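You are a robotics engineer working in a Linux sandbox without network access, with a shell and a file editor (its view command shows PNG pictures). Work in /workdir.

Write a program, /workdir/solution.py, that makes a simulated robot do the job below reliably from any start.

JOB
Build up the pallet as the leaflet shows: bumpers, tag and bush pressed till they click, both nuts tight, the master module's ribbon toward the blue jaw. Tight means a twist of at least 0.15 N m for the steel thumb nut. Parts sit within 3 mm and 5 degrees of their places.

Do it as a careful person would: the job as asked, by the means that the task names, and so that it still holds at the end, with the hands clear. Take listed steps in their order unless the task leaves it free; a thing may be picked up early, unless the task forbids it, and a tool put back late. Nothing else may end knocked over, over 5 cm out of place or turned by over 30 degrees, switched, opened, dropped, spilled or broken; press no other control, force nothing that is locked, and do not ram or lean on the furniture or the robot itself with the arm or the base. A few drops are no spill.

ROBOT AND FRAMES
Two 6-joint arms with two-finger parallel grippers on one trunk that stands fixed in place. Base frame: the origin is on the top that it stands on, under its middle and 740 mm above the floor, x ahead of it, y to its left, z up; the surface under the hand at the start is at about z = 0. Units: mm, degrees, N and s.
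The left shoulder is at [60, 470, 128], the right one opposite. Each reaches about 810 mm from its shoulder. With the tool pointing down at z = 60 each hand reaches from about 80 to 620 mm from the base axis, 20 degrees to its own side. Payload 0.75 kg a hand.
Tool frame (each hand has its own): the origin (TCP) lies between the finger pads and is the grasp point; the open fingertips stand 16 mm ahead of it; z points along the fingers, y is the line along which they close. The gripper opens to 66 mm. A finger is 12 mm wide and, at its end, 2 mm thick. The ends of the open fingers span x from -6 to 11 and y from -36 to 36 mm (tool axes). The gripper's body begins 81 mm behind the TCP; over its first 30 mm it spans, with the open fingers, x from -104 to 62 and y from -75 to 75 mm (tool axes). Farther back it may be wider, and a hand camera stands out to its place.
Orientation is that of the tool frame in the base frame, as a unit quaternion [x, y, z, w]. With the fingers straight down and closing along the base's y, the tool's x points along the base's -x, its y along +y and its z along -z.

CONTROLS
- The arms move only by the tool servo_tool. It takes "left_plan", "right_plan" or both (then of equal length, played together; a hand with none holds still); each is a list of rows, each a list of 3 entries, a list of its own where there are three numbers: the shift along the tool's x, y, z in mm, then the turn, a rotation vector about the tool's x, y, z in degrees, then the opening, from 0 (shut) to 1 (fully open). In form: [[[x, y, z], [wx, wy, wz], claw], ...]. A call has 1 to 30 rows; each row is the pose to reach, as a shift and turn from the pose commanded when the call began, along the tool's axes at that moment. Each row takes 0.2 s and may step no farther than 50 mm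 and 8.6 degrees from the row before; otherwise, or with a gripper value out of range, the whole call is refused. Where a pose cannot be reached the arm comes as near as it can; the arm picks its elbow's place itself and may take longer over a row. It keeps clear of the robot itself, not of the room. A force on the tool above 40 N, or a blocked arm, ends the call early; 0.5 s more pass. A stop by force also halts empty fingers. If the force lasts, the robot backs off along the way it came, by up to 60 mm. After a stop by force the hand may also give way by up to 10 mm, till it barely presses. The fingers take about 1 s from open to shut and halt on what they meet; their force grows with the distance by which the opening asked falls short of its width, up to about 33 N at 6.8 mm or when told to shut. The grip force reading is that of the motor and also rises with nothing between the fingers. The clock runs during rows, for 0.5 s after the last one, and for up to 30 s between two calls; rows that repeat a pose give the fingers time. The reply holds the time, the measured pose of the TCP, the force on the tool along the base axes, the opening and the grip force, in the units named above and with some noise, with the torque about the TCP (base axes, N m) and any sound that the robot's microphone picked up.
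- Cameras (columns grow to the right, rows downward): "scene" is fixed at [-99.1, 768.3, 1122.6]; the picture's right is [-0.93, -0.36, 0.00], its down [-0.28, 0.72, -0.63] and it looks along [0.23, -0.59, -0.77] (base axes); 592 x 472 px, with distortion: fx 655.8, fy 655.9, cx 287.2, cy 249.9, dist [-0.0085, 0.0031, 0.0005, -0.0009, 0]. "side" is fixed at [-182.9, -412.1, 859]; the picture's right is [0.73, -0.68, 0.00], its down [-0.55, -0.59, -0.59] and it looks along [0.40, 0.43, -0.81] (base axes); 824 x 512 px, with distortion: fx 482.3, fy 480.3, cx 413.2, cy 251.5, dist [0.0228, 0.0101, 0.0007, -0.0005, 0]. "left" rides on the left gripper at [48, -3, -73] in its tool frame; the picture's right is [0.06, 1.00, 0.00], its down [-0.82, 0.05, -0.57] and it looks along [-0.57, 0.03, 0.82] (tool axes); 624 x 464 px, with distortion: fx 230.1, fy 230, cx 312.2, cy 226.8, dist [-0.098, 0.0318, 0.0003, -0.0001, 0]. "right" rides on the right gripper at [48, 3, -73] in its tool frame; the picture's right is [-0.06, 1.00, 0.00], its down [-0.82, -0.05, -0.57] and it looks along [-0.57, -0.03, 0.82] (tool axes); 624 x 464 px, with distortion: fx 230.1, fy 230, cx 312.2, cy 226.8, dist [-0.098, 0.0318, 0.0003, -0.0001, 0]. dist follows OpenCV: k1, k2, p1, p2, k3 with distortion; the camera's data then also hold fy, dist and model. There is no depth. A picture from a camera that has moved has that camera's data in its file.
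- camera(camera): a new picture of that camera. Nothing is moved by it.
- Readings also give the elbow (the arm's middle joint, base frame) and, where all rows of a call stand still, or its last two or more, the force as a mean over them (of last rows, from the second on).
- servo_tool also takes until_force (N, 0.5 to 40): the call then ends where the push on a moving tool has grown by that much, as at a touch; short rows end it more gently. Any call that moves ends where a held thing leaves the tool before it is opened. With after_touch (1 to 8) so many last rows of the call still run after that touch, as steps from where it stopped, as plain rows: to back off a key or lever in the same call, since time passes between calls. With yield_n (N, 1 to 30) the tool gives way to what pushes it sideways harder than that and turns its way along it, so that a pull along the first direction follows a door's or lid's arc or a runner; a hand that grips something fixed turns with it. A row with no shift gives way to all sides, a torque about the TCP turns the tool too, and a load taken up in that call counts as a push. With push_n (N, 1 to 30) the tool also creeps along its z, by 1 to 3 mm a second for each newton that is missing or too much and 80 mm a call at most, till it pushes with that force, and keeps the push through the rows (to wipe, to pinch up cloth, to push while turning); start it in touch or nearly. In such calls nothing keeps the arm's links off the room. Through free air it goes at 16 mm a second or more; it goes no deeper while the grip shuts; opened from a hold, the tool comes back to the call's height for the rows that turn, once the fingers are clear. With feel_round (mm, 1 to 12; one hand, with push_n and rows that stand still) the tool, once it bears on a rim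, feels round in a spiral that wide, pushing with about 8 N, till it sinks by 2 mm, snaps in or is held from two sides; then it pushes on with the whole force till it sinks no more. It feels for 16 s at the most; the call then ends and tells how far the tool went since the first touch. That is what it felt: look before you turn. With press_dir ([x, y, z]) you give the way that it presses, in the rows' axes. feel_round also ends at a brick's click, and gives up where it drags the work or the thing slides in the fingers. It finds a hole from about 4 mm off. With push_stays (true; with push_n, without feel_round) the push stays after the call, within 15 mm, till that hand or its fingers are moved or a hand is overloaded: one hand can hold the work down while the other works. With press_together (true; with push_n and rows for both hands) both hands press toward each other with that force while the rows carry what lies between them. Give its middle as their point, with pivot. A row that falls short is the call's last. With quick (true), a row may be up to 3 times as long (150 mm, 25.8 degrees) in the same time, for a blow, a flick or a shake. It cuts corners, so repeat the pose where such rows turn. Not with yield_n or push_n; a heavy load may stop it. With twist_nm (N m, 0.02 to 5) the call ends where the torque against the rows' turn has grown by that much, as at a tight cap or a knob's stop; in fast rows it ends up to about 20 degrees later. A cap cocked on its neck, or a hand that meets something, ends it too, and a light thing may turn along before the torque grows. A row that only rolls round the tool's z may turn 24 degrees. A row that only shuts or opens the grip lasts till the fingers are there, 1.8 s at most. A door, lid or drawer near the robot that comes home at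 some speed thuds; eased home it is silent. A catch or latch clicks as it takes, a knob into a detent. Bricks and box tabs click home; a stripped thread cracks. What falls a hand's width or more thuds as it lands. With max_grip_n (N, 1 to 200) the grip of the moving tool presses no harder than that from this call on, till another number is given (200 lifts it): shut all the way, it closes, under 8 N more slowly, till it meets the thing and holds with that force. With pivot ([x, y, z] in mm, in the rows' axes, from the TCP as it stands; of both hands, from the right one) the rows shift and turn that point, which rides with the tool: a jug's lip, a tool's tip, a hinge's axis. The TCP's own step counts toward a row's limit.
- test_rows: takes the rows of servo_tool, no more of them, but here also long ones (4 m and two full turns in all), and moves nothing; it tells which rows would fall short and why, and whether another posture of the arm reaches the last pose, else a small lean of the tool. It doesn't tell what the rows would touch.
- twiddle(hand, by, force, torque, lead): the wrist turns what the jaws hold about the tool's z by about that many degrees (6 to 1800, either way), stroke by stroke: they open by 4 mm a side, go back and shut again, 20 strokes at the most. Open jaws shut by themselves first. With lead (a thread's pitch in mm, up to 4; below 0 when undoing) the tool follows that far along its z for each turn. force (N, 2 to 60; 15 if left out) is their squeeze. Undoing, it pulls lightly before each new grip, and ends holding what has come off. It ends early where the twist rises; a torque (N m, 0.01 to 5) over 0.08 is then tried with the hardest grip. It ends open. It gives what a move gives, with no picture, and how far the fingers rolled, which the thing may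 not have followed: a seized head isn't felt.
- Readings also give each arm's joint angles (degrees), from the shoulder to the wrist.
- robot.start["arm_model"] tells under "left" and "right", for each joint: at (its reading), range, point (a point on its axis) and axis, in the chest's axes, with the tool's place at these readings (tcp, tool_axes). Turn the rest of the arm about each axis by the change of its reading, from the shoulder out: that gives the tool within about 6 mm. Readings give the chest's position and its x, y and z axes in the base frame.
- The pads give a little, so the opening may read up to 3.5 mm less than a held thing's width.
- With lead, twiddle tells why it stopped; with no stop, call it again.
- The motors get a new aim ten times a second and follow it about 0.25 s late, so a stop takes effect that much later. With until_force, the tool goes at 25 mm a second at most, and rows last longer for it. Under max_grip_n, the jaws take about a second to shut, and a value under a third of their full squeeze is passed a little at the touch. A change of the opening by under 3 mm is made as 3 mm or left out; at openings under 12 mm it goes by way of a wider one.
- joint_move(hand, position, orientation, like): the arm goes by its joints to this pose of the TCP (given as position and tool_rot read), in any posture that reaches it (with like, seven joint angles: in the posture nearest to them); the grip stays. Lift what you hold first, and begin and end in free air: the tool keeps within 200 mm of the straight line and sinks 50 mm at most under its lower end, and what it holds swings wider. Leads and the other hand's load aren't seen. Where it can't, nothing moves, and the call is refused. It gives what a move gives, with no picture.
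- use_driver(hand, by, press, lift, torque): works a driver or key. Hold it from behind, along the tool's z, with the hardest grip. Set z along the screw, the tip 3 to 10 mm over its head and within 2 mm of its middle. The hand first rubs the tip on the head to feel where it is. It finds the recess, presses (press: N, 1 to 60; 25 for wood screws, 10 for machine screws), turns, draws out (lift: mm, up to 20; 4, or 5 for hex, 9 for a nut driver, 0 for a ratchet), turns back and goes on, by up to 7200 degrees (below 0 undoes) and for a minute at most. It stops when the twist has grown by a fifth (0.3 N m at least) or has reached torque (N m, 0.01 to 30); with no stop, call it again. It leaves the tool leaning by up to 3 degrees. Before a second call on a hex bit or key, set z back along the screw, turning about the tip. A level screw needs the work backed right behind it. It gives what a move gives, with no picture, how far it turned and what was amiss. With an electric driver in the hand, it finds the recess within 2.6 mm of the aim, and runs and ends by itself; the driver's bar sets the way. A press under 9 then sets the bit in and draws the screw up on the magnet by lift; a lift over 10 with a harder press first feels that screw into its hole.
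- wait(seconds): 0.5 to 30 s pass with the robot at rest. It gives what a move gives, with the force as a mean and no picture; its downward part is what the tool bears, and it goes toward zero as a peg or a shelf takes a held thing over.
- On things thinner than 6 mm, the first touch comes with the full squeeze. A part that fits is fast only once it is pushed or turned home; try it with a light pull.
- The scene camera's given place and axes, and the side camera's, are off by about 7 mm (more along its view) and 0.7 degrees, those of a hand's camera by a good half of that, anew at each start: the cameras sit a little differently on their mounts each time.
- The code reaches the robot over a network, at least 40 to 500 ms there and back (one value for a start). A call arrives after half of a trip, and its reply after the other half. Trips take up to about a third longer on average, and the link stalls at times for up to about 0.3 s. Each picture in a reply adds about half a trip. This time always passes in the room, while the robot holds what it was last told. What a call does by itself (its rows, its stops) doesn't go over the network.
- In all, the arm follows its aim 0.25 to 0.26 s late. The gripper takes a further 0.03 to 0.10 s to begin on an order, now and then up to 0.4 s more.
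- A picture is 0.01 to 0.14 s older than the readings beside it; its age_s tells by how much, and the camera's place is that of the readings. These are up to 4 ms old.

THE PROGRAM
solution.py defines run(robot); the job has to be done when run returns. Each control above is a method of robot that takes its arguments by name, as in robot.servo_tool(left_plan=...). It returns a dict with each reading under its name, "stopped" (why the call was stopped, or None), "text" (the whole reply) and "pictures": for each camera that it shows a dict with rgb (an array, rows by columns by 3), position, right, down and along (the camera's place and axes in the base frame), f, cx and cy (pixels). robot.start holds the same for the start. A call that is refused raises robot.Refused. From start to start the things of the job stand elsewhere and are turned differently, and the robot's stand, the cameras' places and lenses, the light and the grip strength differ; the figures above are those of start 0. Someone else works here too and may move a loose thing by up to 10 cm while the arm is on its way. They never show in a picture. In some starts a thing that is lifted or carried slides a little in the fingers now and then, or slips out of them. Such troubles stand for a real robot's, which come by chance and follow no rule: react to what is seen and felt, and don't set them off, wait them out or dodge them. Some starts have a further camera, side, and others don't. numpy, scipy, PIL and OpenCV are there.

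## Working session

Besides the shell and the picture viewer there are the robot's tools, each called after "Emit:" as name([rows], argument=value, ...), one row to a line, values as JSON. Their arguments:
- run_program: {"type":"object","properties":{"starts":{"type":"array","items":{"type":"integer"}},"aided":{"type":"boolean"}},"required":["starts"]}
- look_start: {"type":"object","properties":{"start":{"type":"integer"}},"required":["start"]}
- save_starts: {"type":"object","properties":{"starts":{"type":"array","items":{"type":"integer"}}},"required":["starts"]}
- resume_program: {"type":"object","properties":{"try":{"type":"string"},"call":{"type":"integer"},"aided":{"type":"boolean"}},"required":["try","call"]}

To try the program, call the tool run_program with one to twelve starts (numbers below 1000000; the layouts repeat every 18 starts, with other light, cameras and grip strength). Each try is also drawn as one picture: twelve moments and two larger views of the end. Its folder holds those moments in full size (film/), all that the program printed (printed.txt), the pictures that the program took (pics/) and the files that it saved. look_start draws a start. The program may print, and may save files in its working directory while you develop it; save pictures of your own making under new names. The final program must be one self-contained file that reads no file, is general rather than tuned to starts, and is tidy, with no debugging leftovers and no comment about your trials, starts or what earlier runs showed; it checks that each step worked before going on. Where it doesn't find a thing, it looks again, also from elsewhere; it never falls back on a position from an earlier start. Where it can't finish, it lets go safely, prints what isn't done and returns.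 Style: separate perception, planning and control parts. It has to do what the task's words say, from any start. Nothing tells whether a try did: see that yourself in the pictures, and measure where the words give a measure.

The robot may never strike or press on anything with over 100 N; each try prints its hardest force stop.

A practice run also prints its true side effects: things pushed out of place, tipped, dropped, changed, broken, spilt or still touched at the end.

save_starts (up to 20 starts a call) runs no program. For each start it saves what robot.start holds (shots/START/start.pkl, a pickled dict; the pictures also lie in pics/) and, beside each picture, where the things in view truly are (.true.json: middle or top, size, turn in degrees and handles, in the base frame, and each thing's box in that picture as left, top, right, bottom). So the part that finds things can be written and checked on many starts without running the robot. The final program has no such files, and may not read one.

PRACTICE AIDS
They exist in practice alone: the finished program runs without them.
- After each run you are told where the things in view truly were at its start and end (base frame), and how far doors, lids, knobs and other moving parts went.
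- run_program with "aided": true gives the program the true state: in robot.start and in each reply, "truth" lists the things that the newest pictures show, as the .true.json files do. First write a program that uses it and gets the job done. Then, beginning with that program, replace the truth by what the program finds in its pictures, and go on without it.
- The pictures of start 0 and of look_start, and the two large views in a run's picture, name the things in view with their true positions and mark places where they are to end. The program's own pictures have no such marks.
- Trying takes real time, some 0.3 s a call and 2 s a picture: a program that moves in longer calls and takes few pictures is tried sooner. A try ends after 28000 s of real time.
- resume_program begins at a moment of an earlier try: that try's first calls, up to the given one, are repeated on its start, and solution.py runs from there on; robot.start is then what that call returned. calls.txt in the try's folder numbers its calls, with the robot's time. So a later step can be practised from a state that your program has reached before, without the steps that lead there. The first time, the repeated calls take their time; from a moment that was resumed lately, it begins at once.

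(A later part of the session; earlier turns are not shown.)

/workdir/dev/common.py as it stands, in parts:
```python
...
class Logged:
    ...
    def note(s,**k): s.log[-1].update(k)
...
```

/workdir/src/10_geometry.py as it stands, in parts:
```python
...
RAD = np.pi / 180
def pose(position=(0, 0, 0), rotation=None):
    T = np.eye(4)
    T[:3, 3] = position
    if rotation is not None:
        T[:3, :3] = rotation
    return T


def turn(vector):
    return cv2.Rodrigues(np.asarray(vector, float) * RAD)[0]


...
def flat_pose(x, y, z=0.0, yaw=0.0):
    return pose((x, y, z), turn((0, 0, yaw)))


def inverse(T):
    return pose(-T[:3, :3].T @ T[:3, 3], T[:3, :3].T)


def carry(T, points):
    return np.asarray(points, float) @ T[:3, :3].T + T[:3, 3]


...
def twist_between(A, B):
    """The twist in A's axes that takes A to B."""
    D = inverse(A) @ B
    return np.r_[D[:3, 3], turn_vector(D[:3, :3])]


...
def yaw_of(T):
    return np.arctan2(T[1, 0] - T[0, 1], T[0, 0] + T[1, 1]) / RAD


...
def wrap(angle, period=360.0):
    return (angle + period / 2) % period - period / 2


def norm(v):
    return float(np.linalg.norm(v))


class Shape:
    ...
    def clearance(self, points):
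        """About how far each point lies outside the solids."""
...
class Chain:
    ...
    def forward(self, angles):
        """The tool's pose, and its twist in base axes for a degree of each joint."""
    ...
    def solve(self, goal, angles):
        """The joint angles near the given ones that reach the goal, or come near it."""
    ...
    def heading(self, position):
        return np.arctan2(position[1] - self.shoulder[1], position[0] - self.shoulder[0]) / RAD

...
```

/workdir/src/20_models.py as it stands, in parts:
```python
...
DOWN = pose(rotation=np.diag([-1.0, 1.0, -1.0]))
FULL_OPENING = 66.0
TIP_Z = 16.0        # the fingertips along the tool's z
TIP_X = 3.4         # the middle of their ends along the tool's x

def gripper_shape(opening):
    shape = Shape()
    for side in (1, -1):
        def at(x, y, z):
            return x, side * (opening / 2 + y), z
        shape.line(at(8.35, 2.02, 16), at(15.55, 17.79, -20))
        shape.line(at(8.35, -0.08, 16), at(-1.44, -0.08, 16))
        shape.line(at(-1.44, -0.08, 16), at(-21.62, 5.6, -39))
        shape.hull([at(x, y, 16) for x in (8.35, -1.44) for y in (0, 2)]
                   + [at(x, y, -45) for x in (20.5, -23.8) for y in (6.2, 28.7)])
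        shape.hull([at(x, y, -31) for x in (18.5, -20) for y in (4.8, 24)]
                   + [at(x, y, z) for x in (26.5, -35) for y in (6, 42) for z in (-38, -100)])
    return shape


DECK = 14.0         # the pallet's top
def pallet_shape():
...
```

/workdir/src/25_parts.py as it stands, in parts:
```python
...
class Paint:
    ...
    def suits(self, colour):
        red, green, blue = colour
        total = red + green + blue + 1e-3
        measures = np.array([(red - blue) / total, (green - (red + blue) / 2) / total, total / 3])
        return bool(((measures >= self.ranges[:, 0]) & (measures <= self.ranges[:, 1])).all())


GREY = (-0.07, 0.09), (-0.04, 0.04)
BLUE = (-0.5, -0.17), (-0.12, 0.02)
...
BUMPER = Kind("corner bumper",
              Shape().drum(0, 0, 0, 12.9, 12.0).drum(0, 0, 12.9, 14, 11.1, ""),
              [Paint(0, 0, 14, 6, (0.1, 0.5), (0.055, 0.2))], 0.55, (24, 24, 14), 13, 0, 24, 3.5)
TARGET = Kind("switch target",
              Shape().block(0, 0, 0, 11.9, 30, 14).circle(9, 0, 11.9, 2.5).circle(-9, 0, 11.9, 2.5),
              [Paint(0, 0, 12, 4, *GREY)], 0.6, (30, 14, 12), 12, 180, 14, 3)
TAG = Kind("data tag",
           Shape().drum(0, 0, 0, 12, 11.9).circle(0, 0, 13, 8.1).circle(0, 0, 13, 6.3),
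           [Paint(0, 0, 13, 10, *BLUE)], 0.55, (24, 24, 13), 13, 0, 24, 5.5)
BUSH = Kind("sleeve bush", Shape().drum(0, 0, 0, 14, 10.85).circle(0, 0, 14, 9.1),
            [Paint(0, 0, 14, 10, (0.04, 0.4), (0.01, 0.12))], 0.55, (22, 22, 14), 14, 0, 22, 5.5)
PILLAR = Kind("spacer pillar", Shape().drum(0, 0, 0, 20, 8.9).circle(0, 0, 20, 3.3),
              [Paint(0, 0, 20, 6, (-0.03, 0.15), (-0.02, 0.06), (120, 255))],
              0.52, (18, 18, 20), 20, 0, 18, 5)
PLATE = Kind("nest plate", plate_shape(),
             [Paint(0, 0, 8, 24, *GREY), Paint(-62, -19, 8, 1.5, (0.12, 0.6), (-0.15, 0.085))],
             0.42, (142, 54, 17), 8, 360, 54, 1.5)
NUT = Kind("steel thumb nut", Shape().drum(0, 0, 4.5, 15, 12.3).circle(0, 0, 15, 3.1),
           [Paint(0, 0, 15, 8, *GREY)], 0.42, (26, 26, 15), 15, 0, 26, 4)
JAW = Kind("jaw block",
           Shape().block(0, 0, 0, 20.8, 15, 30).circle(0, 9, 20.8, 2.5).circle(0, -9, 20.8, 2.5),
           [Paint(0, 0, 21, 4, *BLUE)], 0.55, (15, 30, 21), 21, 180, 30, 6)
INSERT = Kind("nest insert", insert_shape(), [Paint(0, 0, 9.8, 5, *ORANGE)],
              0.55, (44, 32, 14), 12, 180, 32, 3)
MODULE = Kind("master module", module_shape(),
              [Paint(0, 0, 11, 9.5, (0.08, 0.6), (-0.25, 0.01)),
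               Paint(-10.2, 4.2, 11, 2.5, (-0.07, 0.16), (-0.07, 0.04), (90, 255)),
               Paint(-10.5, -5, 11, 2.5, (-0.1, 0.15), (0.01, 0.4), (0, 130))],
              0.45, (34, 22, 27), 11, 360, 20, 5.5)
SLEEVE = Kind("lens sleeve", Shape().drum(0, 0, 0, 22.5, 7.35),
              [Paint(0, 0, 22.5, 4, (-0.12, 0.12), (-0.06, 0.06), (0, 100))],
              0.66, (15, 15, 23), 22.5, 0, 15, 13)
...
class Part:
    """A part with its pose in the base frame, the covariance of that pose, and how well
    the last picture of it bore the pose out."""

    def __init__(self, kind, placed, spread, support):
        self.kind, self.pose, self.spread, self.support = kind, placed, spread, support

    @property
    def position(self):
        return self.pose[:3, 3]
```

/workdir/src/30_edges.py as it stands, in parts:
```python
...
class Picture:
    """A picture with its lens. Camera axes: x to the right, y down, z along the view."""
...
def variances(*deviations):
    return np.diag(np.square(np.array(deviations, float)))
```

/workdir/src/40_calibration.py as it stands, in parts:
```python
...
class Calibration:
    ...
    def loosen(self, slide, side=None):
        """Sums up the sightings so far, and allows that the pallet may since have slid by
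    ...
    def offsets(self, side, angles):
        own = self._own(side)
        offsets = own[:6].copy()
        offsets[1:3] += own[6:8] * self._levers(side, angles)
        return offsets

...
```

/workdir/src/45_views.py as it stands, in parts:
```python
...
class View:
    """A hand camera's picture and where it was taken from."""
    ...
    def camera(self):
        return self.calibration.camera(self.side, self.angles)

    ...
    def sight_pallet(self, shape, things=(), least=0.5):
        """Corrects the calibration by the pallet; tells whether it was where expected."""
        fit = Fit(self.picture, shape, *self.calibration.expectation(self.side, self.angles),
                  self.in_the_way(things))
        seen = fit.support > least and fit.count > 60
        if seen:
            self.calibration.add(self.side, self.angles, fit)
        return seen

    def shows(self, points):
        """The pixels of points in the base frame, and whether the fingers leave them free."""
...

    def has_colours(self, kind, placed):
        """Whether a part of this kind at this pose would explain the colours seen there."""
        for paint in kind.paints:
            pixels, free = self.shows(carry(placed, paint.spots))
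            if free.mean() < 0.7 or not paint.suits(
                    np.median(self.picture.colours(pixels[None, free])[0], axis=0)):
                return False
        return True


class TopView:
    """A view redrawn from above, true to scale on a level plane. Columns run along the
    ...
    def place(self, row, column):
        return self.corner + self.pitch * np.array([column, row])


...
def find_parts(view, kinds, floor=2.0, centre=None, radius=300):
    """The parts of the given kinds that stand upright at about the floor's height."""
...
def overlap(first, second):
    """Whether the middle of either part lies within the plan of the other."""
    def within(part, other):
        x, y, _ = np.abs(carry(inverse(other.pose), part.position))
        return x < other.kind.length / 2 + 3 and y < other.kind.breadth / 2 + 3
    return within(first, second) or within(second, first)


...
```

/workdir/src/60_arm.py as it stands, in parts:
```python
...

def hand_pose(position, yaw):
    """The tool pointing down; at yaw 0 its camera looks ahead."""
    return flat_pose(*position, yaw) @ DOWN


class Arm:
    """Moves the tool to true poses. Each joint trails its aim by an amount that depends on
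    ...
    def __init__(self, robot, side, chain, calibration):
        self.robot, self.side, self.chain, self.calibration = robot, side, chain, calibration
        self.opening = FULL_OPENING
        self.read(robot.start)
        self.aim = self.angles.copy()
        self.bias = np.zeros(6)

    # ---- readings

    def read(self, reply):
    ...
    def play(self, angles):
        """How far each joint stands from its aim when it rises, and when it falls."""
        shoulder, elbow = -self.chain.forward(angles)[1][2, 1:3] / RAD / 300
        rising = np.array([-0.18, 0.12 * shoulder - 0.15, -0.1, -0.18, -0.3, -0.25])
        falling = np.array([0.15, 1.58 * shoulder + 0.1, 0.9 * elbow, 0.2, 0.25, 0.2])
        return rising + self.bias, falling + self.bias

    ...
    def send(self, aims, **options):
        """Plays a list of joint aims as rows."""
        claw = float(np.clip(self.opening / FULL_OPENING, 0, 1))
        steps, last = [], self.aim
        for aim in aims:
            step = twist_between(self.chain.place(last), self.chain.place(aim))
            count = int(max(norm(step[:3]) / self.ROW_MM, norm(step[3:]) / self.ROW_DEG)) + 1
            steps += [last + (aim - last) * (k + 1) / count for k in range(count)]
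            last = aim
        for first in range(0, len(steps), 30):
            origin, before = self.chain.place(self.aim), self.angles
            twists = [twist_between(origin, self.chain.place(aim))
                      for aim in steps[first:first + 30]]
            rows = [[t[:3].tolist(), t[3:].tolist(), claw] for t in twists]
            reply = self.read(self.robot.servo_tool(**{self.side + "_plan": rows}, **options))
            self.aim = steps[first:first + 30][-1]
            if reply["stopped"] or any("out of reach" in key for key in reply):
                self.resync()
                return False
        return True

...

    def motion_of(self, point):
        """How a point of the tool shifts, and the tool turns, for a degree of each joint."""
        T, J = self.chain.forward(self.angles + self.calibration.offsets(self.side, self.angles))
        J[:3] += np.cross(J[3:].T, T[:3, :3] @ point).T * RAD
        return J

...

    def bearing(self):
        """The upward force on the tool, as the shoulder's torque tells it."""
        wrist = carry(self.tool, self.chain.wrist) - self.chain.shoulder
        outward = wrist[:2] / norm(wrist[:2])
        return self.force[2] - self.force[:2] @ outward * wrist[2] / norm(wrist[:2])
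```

View /tmp/a.png

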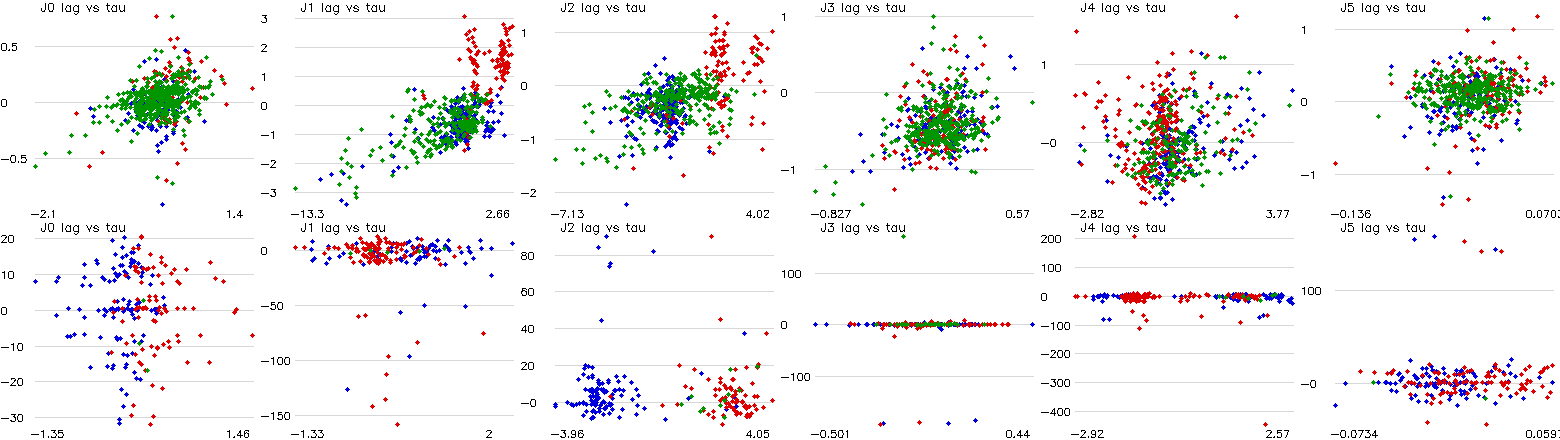

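```bash
cd /workdir; python3 - <<'E'
s=open('src/25_parts.py').read()
s=s.replace('''GREY = (-0.07, 0.09), (-0.04, 0.04)''','''GREY = (-0.07, 0.09), (-0.04, 0.04), (75, 255)''')
s=s.replace("(142, 54, 17), 8, 360, 54, 1.5)","(142, 54, 17), 8, 360, 54, 2)")
s+='''

class Step:
    """A part's seat in the pallet's axes, the height at which the part first meets what
    guides it there, how it is finished, and the earlier step whose part carries the seat."""

    def __init__(self, kind, seat, entry, finish=None, host=None):
        self.kind, self.seat, self.entry = kind, pose(seat), entry
        self.finish, self.host = finish, host

    def __str__(self):
        return "{} at ({:g}, {:g})".format(self.kind.name, *self.seat[:2, 3])


def leaflet():
    """The leaflet's stages in their order. Within a stage the order is free."""
    bush = Step(BUSH, (0, 58, DECK), 17.9, "click")
    plate = Step(PLATE, (0, 0, 34), 49.3)
    insert = Step(INSERT, (-11.75, 0, 42), 51, host=plate)
    return [[Step(BUMPER, (x, y, DECK), 23, "click") for x in (-66, 66) for y in (-66, 66)],
            [Step(TARGET, (26, -58, DECK), 23)],
            [Step(TAG, (-26, -58, DECK), 17.9, "click")],
            [bush],
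            [Step(PILLAR, (x, 0, DECK), 49.3) for x in (-58, 58)],
            [plate],
            [Step(NUT, (x, 0, 42), 49.3, "screw") for x in (-58, 58)],
            [insert],
            [Step(JAW, (19.25, 0, 42), 51, host=plate)],
            [Step(MODULE, (-11.75, 0, 51.8), 55.5, host=insert)],
            [Step(SLEEVE, (0, 58, 17), 28, host=bush)]]
'''
open('src/25_parts.py','w').write(s)
s=open('src/45_views.py').read()
s=s.replace('''    def has_colours(self, kind, placed):
        """Whether a part of this kind at this pose would explain the colours seen there."""
        for paint in kind.paints:
            pixels, free = self.shows(carry(placed, paint.spots))
            if free.mean() < 0.7 or not paint.suits(
                    np.median(self.picture.colours(pixels[None, free])[0], axis=0)):
                return False
        return True
''','''    def has_colours(self, kind, placed, hidden_counts=False):
        """Whether a part of this kind at this pose would explain the colours seen there."""
        def borne_out(paint):
            pixels, free = self.shows(carry(placed, paint.spots))
            if free.mean() < 0.7:
                return hidden_counts
            return paint.suits(np.median(self.picture.colours(pixels[None, free])[0], axis=0))
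        return all(borne_out(paint) for paint in kind.paints)
''')
s=s.replace('''        seen = fit.support > least and fit.count > 60
''','''        seen = fit.support > least and fit.count > 60
        if not seen or fit.surprise > 3: trace("pallet", self.side, fit.support, fit.count, fit.count and fit.surprise)  #dev
''')
open('src/45_views.py','w').write(s)
s=open('src/60_arm.py').read()
a=s.index('    def motion_of(self')
b=s.index('    def bearing(self')
s=s[:a]+'''    def nudge(self, shift, spin=0.0):
        """Adds a small shift and turn about the upright, both in base axes, to the aim."""
        J = self.chain.forward(self.angles + self.calibration.offsets(self.side, self.angles))[1]
        change = np.linalg.solve(J, np.r_[shift, 0, 0, spin])
        aim = self.aim + change
        reversed_aim = self.angles + change - np.where(change > 0, *self.play(self.angles))
        if np.sign(change[0]) * (reversed_aim[0] - aim[0]) > 0 and abs(change[0]) > 0.06:
            aim[0] = reversed_aim[0]
        return self.send([aim])

    def set_opening(self, opening):
        self.opening = opening
        return self.send([self.aim])

'''+s[b:]
s=s.replace('''        self.bias = np.zeros(6)

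''','''        self.bias = np.zeros(6)
        self.sounds = []

''',1)
s=s.replace('''            self.aim = steps[first:first + 30][-1]
''','''            self.aim = steps[first:first + 30][-1]
            self.listen(reply)
''')
s=s.replace('''    @property
    def tool(self):''','''    def listen(self, reply):
        if reply.get("heard"):
            self.sounds.append(str(reply["heard"]))

    def view_in(self, reply):
        return View(Picture(reply["pictures"][self.side]), self.calibration, self.side,
                    self.angles, self.width)

    def look(self):
        reply = self.robot.camera(camera=self.side)
        self.robot.note(angles=self.angles, width=self.width, side=self.side, cal=self.calibration.values.copy())  #dev
        self.listen(reply)
        return self.view_in(reply)

    @property
    def tool(self):''',1)
s=s.replace('''def hand_pose(position, yaw):
    """The tool pointing down; at yaw 0 its camera looks ahead."""
    return flat_pose(*position, yaw) @ DOWN


''','')
open('src/60_arm.py','w').write(s)
s=open('src/20_models.py').read()
s=s.replace('''def gripper_shape''','''def hand_pose(position, yaw, lean=(0, 0, 0)):
    """The tool pointing down, then leant about the base's axes. At yaw 0 its camera looks
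    ahead."""
    return pose(position, turn(lean) @ turn((0, 0, yaw))) @ DOWN


def gripper_shape''',1)
open('src/20_models.py','w').write(s)
E
cat > src/47_workplace.py <<'E'


# ======================================================================================
# Perception: what is known of the workplace
# ======================================================================================

class Workplace:
    """The pallet with what is mounted on it, the loose parts, and where the table is bare."""

    BARE_CENTRE, BARE_RADIUS, BARE_PITCH = np.array([260.0, 0.0]), 240, 4.0
    LEAFLET_GAP = 170.0     # the leaflet stands at least this far behind the pallet's middle

    def __init__(self, calibration):
        self.calibration = calibration
        self.base_shape = pallet_shape()
        self.mounted = {}       # the pose of each step's part in the pallet's axes
        self.loose = []
        cells = int(2 * self.BARE_RADIUS / self.BARE_PITCH)
        self.bare = np.zeros((cells, cells), bool)

    @property
    def pallet(self):
        return self.calibration.pallet

    def seat(self, step):
        if step.host is None:
            return self.pallet @ step.seat
        return self.pallet @ self.mounted[step.host] @ inverse(step.host.seat) @ step.seat

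    def mounted_things(self, but=None):
        return [(step.kind.shape, self.pallet @ placed)
                for step, placed in self.mounted.items() if step is not but]

    def things(self, but=None):
        return ([(self.base_shape, self.pallet)] + self.mounted_things(but)
                + [(part.kind.shape, part.pose) for part in self.loose if part is not but])

    def over_pallet(self, position, margin=0.0):
        return np.abs(carry(inverse(self.pallet), position)[:2]).max() < 80 + margin

    def top_along(self, start, end, radius):
        """The height of the highest thing within the radius of a level way."""
        posts = [(part.position, part.kind.radius, part.position[2] + part.kind.height)
                 for part in self.loose]
        posts += [((self.pallet @ placed)[:3, 3], step.kind.radius, placed[2, 3] + step.kind.height)
                  for step, placed in self.mounted.items()]
        posts += [(self.pallet[:3, 3], 115, 23)]
        posts += [(carry(self.pallet, (x, 0, 0)), 5, 50) for x in (-58, 58)]
        way, top = end[:2] - start[:2], 10.0
        for position, size, height in posts:
            share = np.clip((position[:2] - start[:2]) @ way / (way @ way + 1e-6), 0, 1)
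            if norm(start[:2] + share * way - position[:2]) < radius + size:
                top = max(top, height)
        return top

    # ---- the pallet and what is on it

    def see_pallet(self, view, extra=()):
        """Follows the pallet, which slides when it is pushed; tells whether it was seen."""
        for slide in (0.7, 5.0):
            self.calibration.loosen(slide)
            if view.sight_pallet(self.base_shape, self.mounted_things() + list(extra)):
                return True
        return False

    def see_host(self, view, step, extra=()):
        """Measures where the part that carries a step's seat lies within its play."""
        host = step.host
        fit = view.fit(host.kind.shape, self.pallet @ self.mounted[host],
                       variances(0.5, 0.5, 0.2, 0.1, 0.1, 0.5 if host.kind.period else 0.1),
                       self.mounted_things(host) + list(extra))
        trace("host", fit.support, fit.count, twist_between(self.pallet @ host.seat, fit.placed))  #dev
        if fit.support > host.kind.least and fit.count > 30:
            self.mount(host, fit.placed)

    def mount(self, step, placed):
        local = inverse(self.pallet) @ placed
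        yaw = wrap(yaw_of(local), step.kind.period) if step.kind.period else 0.0
        self.mounted[step] = flat_pose(*local[:2, 3], step.seat[2, 3], yaw)

    def see_at_seat(self, view, step):
        """The step's part as it is seen at or near its seat, or None."""
        kind, things = step.kind, [(self.base_shape, self.pallet)] + self.mounted_things(step)
        spin = 2.0 if kind.period else 0.1
        fits = [view.fit(kind.shape, self.seat(step), spread, things)
                for spread in (variances(0.8, 0.8, 1.2, 1.5, 1.5, spin),
                               variances(3, 3, 4, 9, 9, 2 * spin))]
        trace("at seat", [(f.support, f.count, twist_between(self.seat(step), f.placed)) for f in fits])  #dev
        fit = fits[1] if fits[1].support > fits[0].support + 0.1 else fits[0]
        if fit.support > 0.8 * kind.least and view.has_colours(kind, fit.placed, True):
            return Part(kind, fit.placed, fit.spread, fit.support)
        return None

    # ---- loose parts

    def see_parts(self, view, kinds):
        """Notes the parts of these kinds that lie about; returns them."""
        found = [part for part in find_parts(view, kinds) if not self.over_pallet(part.position)
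                 and part.position[0] < self.pallet[0, 3] + self.LEAFLET_GAP]
        found = [part for part in found if not any(
            overlap(part, old) and old.kind is not part.kind and old.support > part.support
            for old in self.loose)]
        self.loose = found + [old for old in self.loose
                              if not any(overlap(part, old) for part in found)]
        trace("found", [(p.kind.name[-6:], p.support) for p in found])  #dev
        return found

    def see_again(self, view, part, slip):
        """Refines a part's pose, which may be off by `slip` more than thought; tells whether
        the part is still there."""
        kind = part.kind
        spread = part.spread + variances(slip, slip, slip / 2, slip / 6, slip / 6,
                                         slip / 2 if kind.period else 0.1)
        fit = view.fit(kind.shape, part.pose, spread, self.things(part))
        trace("again", kind.name, fit.support, fit.count, twist_between(part.pose, fit.placed))  #dev
        if fit.support < 0.72:
            rivals = find_parts(view, [kind], part.position[2], part.position, kind.radius + 25)
            if any(rival.support > fit.support + 0.1 and overlap(rival, part)
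                   and norm(rival.position[:2] - fit.placed[:2, 3]) > 2 for rival in rivals):
                return False
        if fit.support < 0.9 * kind.least or not view.has_colours(kind, fit.placed, True):
            return False
        part.pose, part.spread, part.support = fit.placed, fit.spread, fit.support
        return True

    # ---- the bare table

    def see_table(self, views):
        """Marks the cells that show the colour of the table behind the pallet."""
        tops = [TopView(view, 0, self.BARE_PITCH, self.BARE_CENTRE, self.BARE_RADIUS)
                for view in views]
        for top in tops:
            rows, columns = np.nonzero(top.valid)
            places = top.place(rows[:, None], columns[:, None])
            colours = top.image[top.valid]
            tints = colours / (colours.sum(1, keepdims=True) + 1)
            x, y = (places - self.pallet[:2, 3]).T
            beside = (np.abs(x) > 120) & (np.abs(x) < 160) & (np.abs(y) < 70)
            if beside.sum() > 40:
                alike = np.linalg.norm(tints - np.median(tints[beside], axis=0), axis=1) < 0.035
                alike &= colours.sum(1) > 0.65 * np.median(colours[beside].sum(1))
                self.bare[self._cells(places[alike])] = True

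    def _cells(self, places):
        cells = np.rint((places - self.BARE_CENTRE + self.BARE_RADIUS) / self.BARE_PITCH)
        cells = cells.astype(int).clip(0, len(self.bare) - 1)
        return cells[..., 1], cells[..., 0]

    def room_at(self, places):
        """How far the table is bare round these places."""
        bare = cv2.medianBlur(self.bare.astype(np.uint8), 3)
        room = cv2.distanceTransform(np.pad(bare[1:-1, 1:-1], 1), cv2.DIST_L2, 5)
        room = room[self._cells(places)] * self.BARE_PITCH
        for part in self.loose:
            room = np.minimum(room, np.linalg.norm(places - part.position[:2], axis=-1)
                              - part.kind.radius)
        return room
E
sed -i 's/return self.corner + self.pitch \* np.array(\[column, row\])/return self.corner + self.pitch * np.hstack([column, row])/' src/45_views.py
cat > src/50_planning.py <<'E'


# ======================================================================================
# Planning: which hand takes which part where, and how it is turned
# ======================================================================================

PICK_GAP, RELEASE_GAP = 16.0, 11.0      # how much wider than a part the fingers open
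NEVER = 1000.0                          # the cost of what can't be done


def grasp_on(kind, placed, grip):
    """The tool's pose for taking a part, turned by `grip` against it. A nut is held on the
    axis that the wrist rolls about, other parts in the middle of the fingertips."""
    middle = 0.0 if kind is NUT else TIP_X
    foot = carry(placed, (0, 0, kind.height / 2)) - (0, 0, kind.height / 2)
    return flat_pose(*foot, yaw_of(placed) + grip) @ pose((middle, 0, kind.hold + TIP_Z)) @ DOWN


def equal_turns(kind):
    return np.arange(0, 360, kind.period or 15)


def finger_points(opening):
    """Points round the lower part of both fingers, in the tool's axes."""
    return np.array([(x, side * (opening / 2 + y), TIP_Z - up)
                     for up in (0, 7, 14, 22, 32, 45) for side in (1, -1)
                     for x in (-1.5 - 0.37 * up, TIP_X, 8.4 + 0.2 * up)
                     for y in (0.1 * up, 2 + 0.44 * up)])


class Transfer:
    """A hand takes a part, whose axes are first turned by `source_turn`, with the given grip.
    It goes to a step's seat, turned by `seat_turn`, or else to a spot on the table."""

    def __init__(self, cost, side, part, grip, source_turn, step=None, seat_turn=0.0, spot=None):
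        self.cost, self.side, self.part, self.grip = cost, side, part, grip
        self.source_turn, self.step, self.seat_turn, self.spot = source_turn, step, seat_turn, spot


class Planner:
    BODY = np.array([(x, y, -81) for x in np.linspace(-104, 75, 7) for y in np.linspace(-75, 75, 7)])

    def __init__(self, workplace, chains):
        self.workplace, self.chains = workplace, chains

    def strain(self, side, tool, least_slack=0.0):
        """A cost for how near a pose comes to the arm's limits, the robot or the leaflet."""
        chain = self.chains[side]
        roll = abs(wrap(yaw_of(tool @ DOWN) - chain.heading(tool[:3, 3])))
        slack = chain.slack(pose((0, 0, 12)) @ tool)
        if roll > 166 or slack < least_slack:
            return NEVER
        body = carry(tool, self.BODY)
        gaps = [np.linalg.norm(body[:, :2] - centre, axis=1).min() - radius
                for centre, radius in (((0, 0), 45), (chain.shoulder[:2], 80))]
        behind = body - self.workplace.pallet[:3, 3]
        gaps.append((self.workplace.LEAFLET_GAP + 0.3 * body[:, 2] - behind[:, 0]
                     + np.maximum(np.abs(behind[:, 1]) - 260, 0)).min())
        return (2 * sum(max(10 - gap, 0) for gap in gaps) + 0.3 * max(roll - 150, 0)
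                + 0.3 * max(40 - slack, 0) + 0.01 * (600 - slack))

    def crowding(self, tool, opening, things):
        """A cost for how near the open fingers come to other things."""
        points = carry(tool, finger_points(opening))
        gap = min([shape.clearance(carry(inverse(placed), points)).min()
                   for shape, placed in things if norm(placed[:2, 3] - tool[:2, 3]) < 170] + [99])
        return 2 * max(6 - gap, 0) + 10 * max(1 - gap, 0)

    def grasp_costs(self, side, kind, placed, grip, gap, things, least_slack=0.0):
        """The cost of holding a part at a pose, for each turn that leaves it the same."""
        costs = []
        for angle in equal_turns(kind):
            tool = grasp_on(kind, placed @ flat_pose(0, 0, 0, angle), grip)
            cost = self.strain(side, tool, least_slack)
            if cost < NEVER:
                cost += self.crowding(tool, min(kind.width + gap, FULL_OPENING), things)
            costs.append(cost)
        return np.array(costs)

    def seat_costs(self, side, step, grip):
        """As above at a seat, where the camera should stand over the pallet's middle."""
        kind, seat = step.kind, self.workplace.seat(step)
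        costs = self.grasp_costs(side, kind, seat, grip, RELEASE_GAP,
                                 self.workplace.mounted_things(step.host), 10)
        entry = pose((0, 0, step.entry - seat[2, 3])) @ grasp_on(kind, seat, grip)
        costs += NEVER * (self.chains[side].slack(entry) < 10)
        x, y = step.seat[:2, 3]
        askew = np.abs(wrap(equal_turns(kind) + grip - np.arctan2(y, x) / RAD))
        return costs + askew * (0.08 if np.hypot(x, y) > 30 else 0.0)

    def pick_costs(self, side, part, grip):
        return self.grasp_costs(side, part.kind, part.pose, grip, PICK_GAP,
                                self.workplace.things(part))

    def ways(self, kind):
        return [(side, grip) for side in self.chains
                for grip in ((0, 180) if kind.period == 360 else (0,))]

    def next_transfer(self, steps):
        """The easiest transfer that does one of the steps, or else prepares it; or None."""
        kind = steps[0].kind
        parts = [part for part in self.workplace.loose if part.kind is kind]
        turns, direct = equal_turns(kind), []
        picks = {(part, way): self.pick_costs(way[0], part, way[1]) + 10 * (1 - part.support)
                 for part in parts for way in self.ways(kind)}
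        seats = {(step, way): self.seat_costs(way[0], step, way[1])
                 for step in steps for way in self.ways(kind)}
        for (part, way), pick in picks.items():
            for step in steps:
                swing = (yaw_of(self.workplace.seat(step)) + turns[None]
                         - yaw_of(part.pose) - turns[:, None])
                costs = pick[:, None] + seats[step, way][None] + 0.015 * np.abs(wrap(swing))
                first, second = np.unravel_index(costs.argmin(), costs.shape)
                direct.append(Transfer(costs.min(), way[0], part, way[1], turns[first], step,
                                       turns[second]))
        best = min(direct, key=lambda transfer: transfer.cost, default=None)
        if best is None or best.cost < 60:
            return best
        onward = {way: min(seats[step, way].min() for step in steps) for way in self.ways(kind)}
        relay = self.relay(kind, picks, onward)
        best = relay if relay and relay.cost + 25 < best.cost else best
        return best if best.cost < NEVER else None

    def relay(self, kind, picks, onward):
        """The easiest transfer to a bare spot from which a hand can go on to a seat."""
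        things, turns, best = self.workplace.things(), equal_turns(kind), None
        for spot, tightness in self.bare_spots(kind):
            there = {(side, grip): self.grasp_costs(side, kind, spot, grip, PICK_GAP, things)
                     for side, grip in onward}
            rest = tightness + min(there[way].min() + onward[way] for way in onward)
            for (part, way), pick in picks.items():
                cost = pick.min() + there[way].min() + rest
                if best is None or cost < best.cost:
                    best = Transfer(cost, way[0], part, way[1], turns[pick.argmin()],
                                    spot=spot @ flat_pose(0, 0, 0, turns[there[way].argmin()]))
        return best

    def bare_spots(self, kind):
        """Poses on the bare table within both hands' reach, each with a cost for tightness."""
        x, y = np.meshgrid(np.arange(110, 420, 8.0), np.arange(-120, 121, 8.0))
        places = np.c_[x.ravel(), y.ravel()]
        slack = np.array([min(chain.slack(hand_pose((*place, 45), 0))
                              for chain in self.chains.values()) for place in places])
        places, slack = places[slack > 5], slack[slack > 5]
        wide = min(kind.width + PICK_GAP, FULL_OPENING) / 2 + 4
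        outline = np.array([(i * kind.length / 2, j * kind.breadth / 2, 0)
                            for i in np.linspace(-1, 1, 9) for j in (-1, 0, 1)]
                           + [(i, j * wide, 0) for i in (-6, 6) for j in (-1, 1)])
        spots = []
        for yaw in range(0, kind.period or 1, 15):
            if kind.period:
                room = self.workplace.room_at(
                    places[:, None] + carry(flat_pose(0, 0, 0, yaw), outline)[:, :2]).min(1)
            else:
                room = self.workplace.room_at(places) - wide
            tightness = 2 * np.maximum(16 - room, 0) + NEVER * (room < 4)
            rank = (tightness + 0.3 * np.maximum(40 - slack, 0)
                    + np.maximum(165 - np.linalg.norm(places, axis=1), 0))
            spots += [(flat_pose(*places[k], 0, yaw), tightness[k])
                      for k in np.argsort(rank)[:3 if kind.period else 8] if rank[k] < NEVER]
        return spots
E
```

```text
(no output)
```

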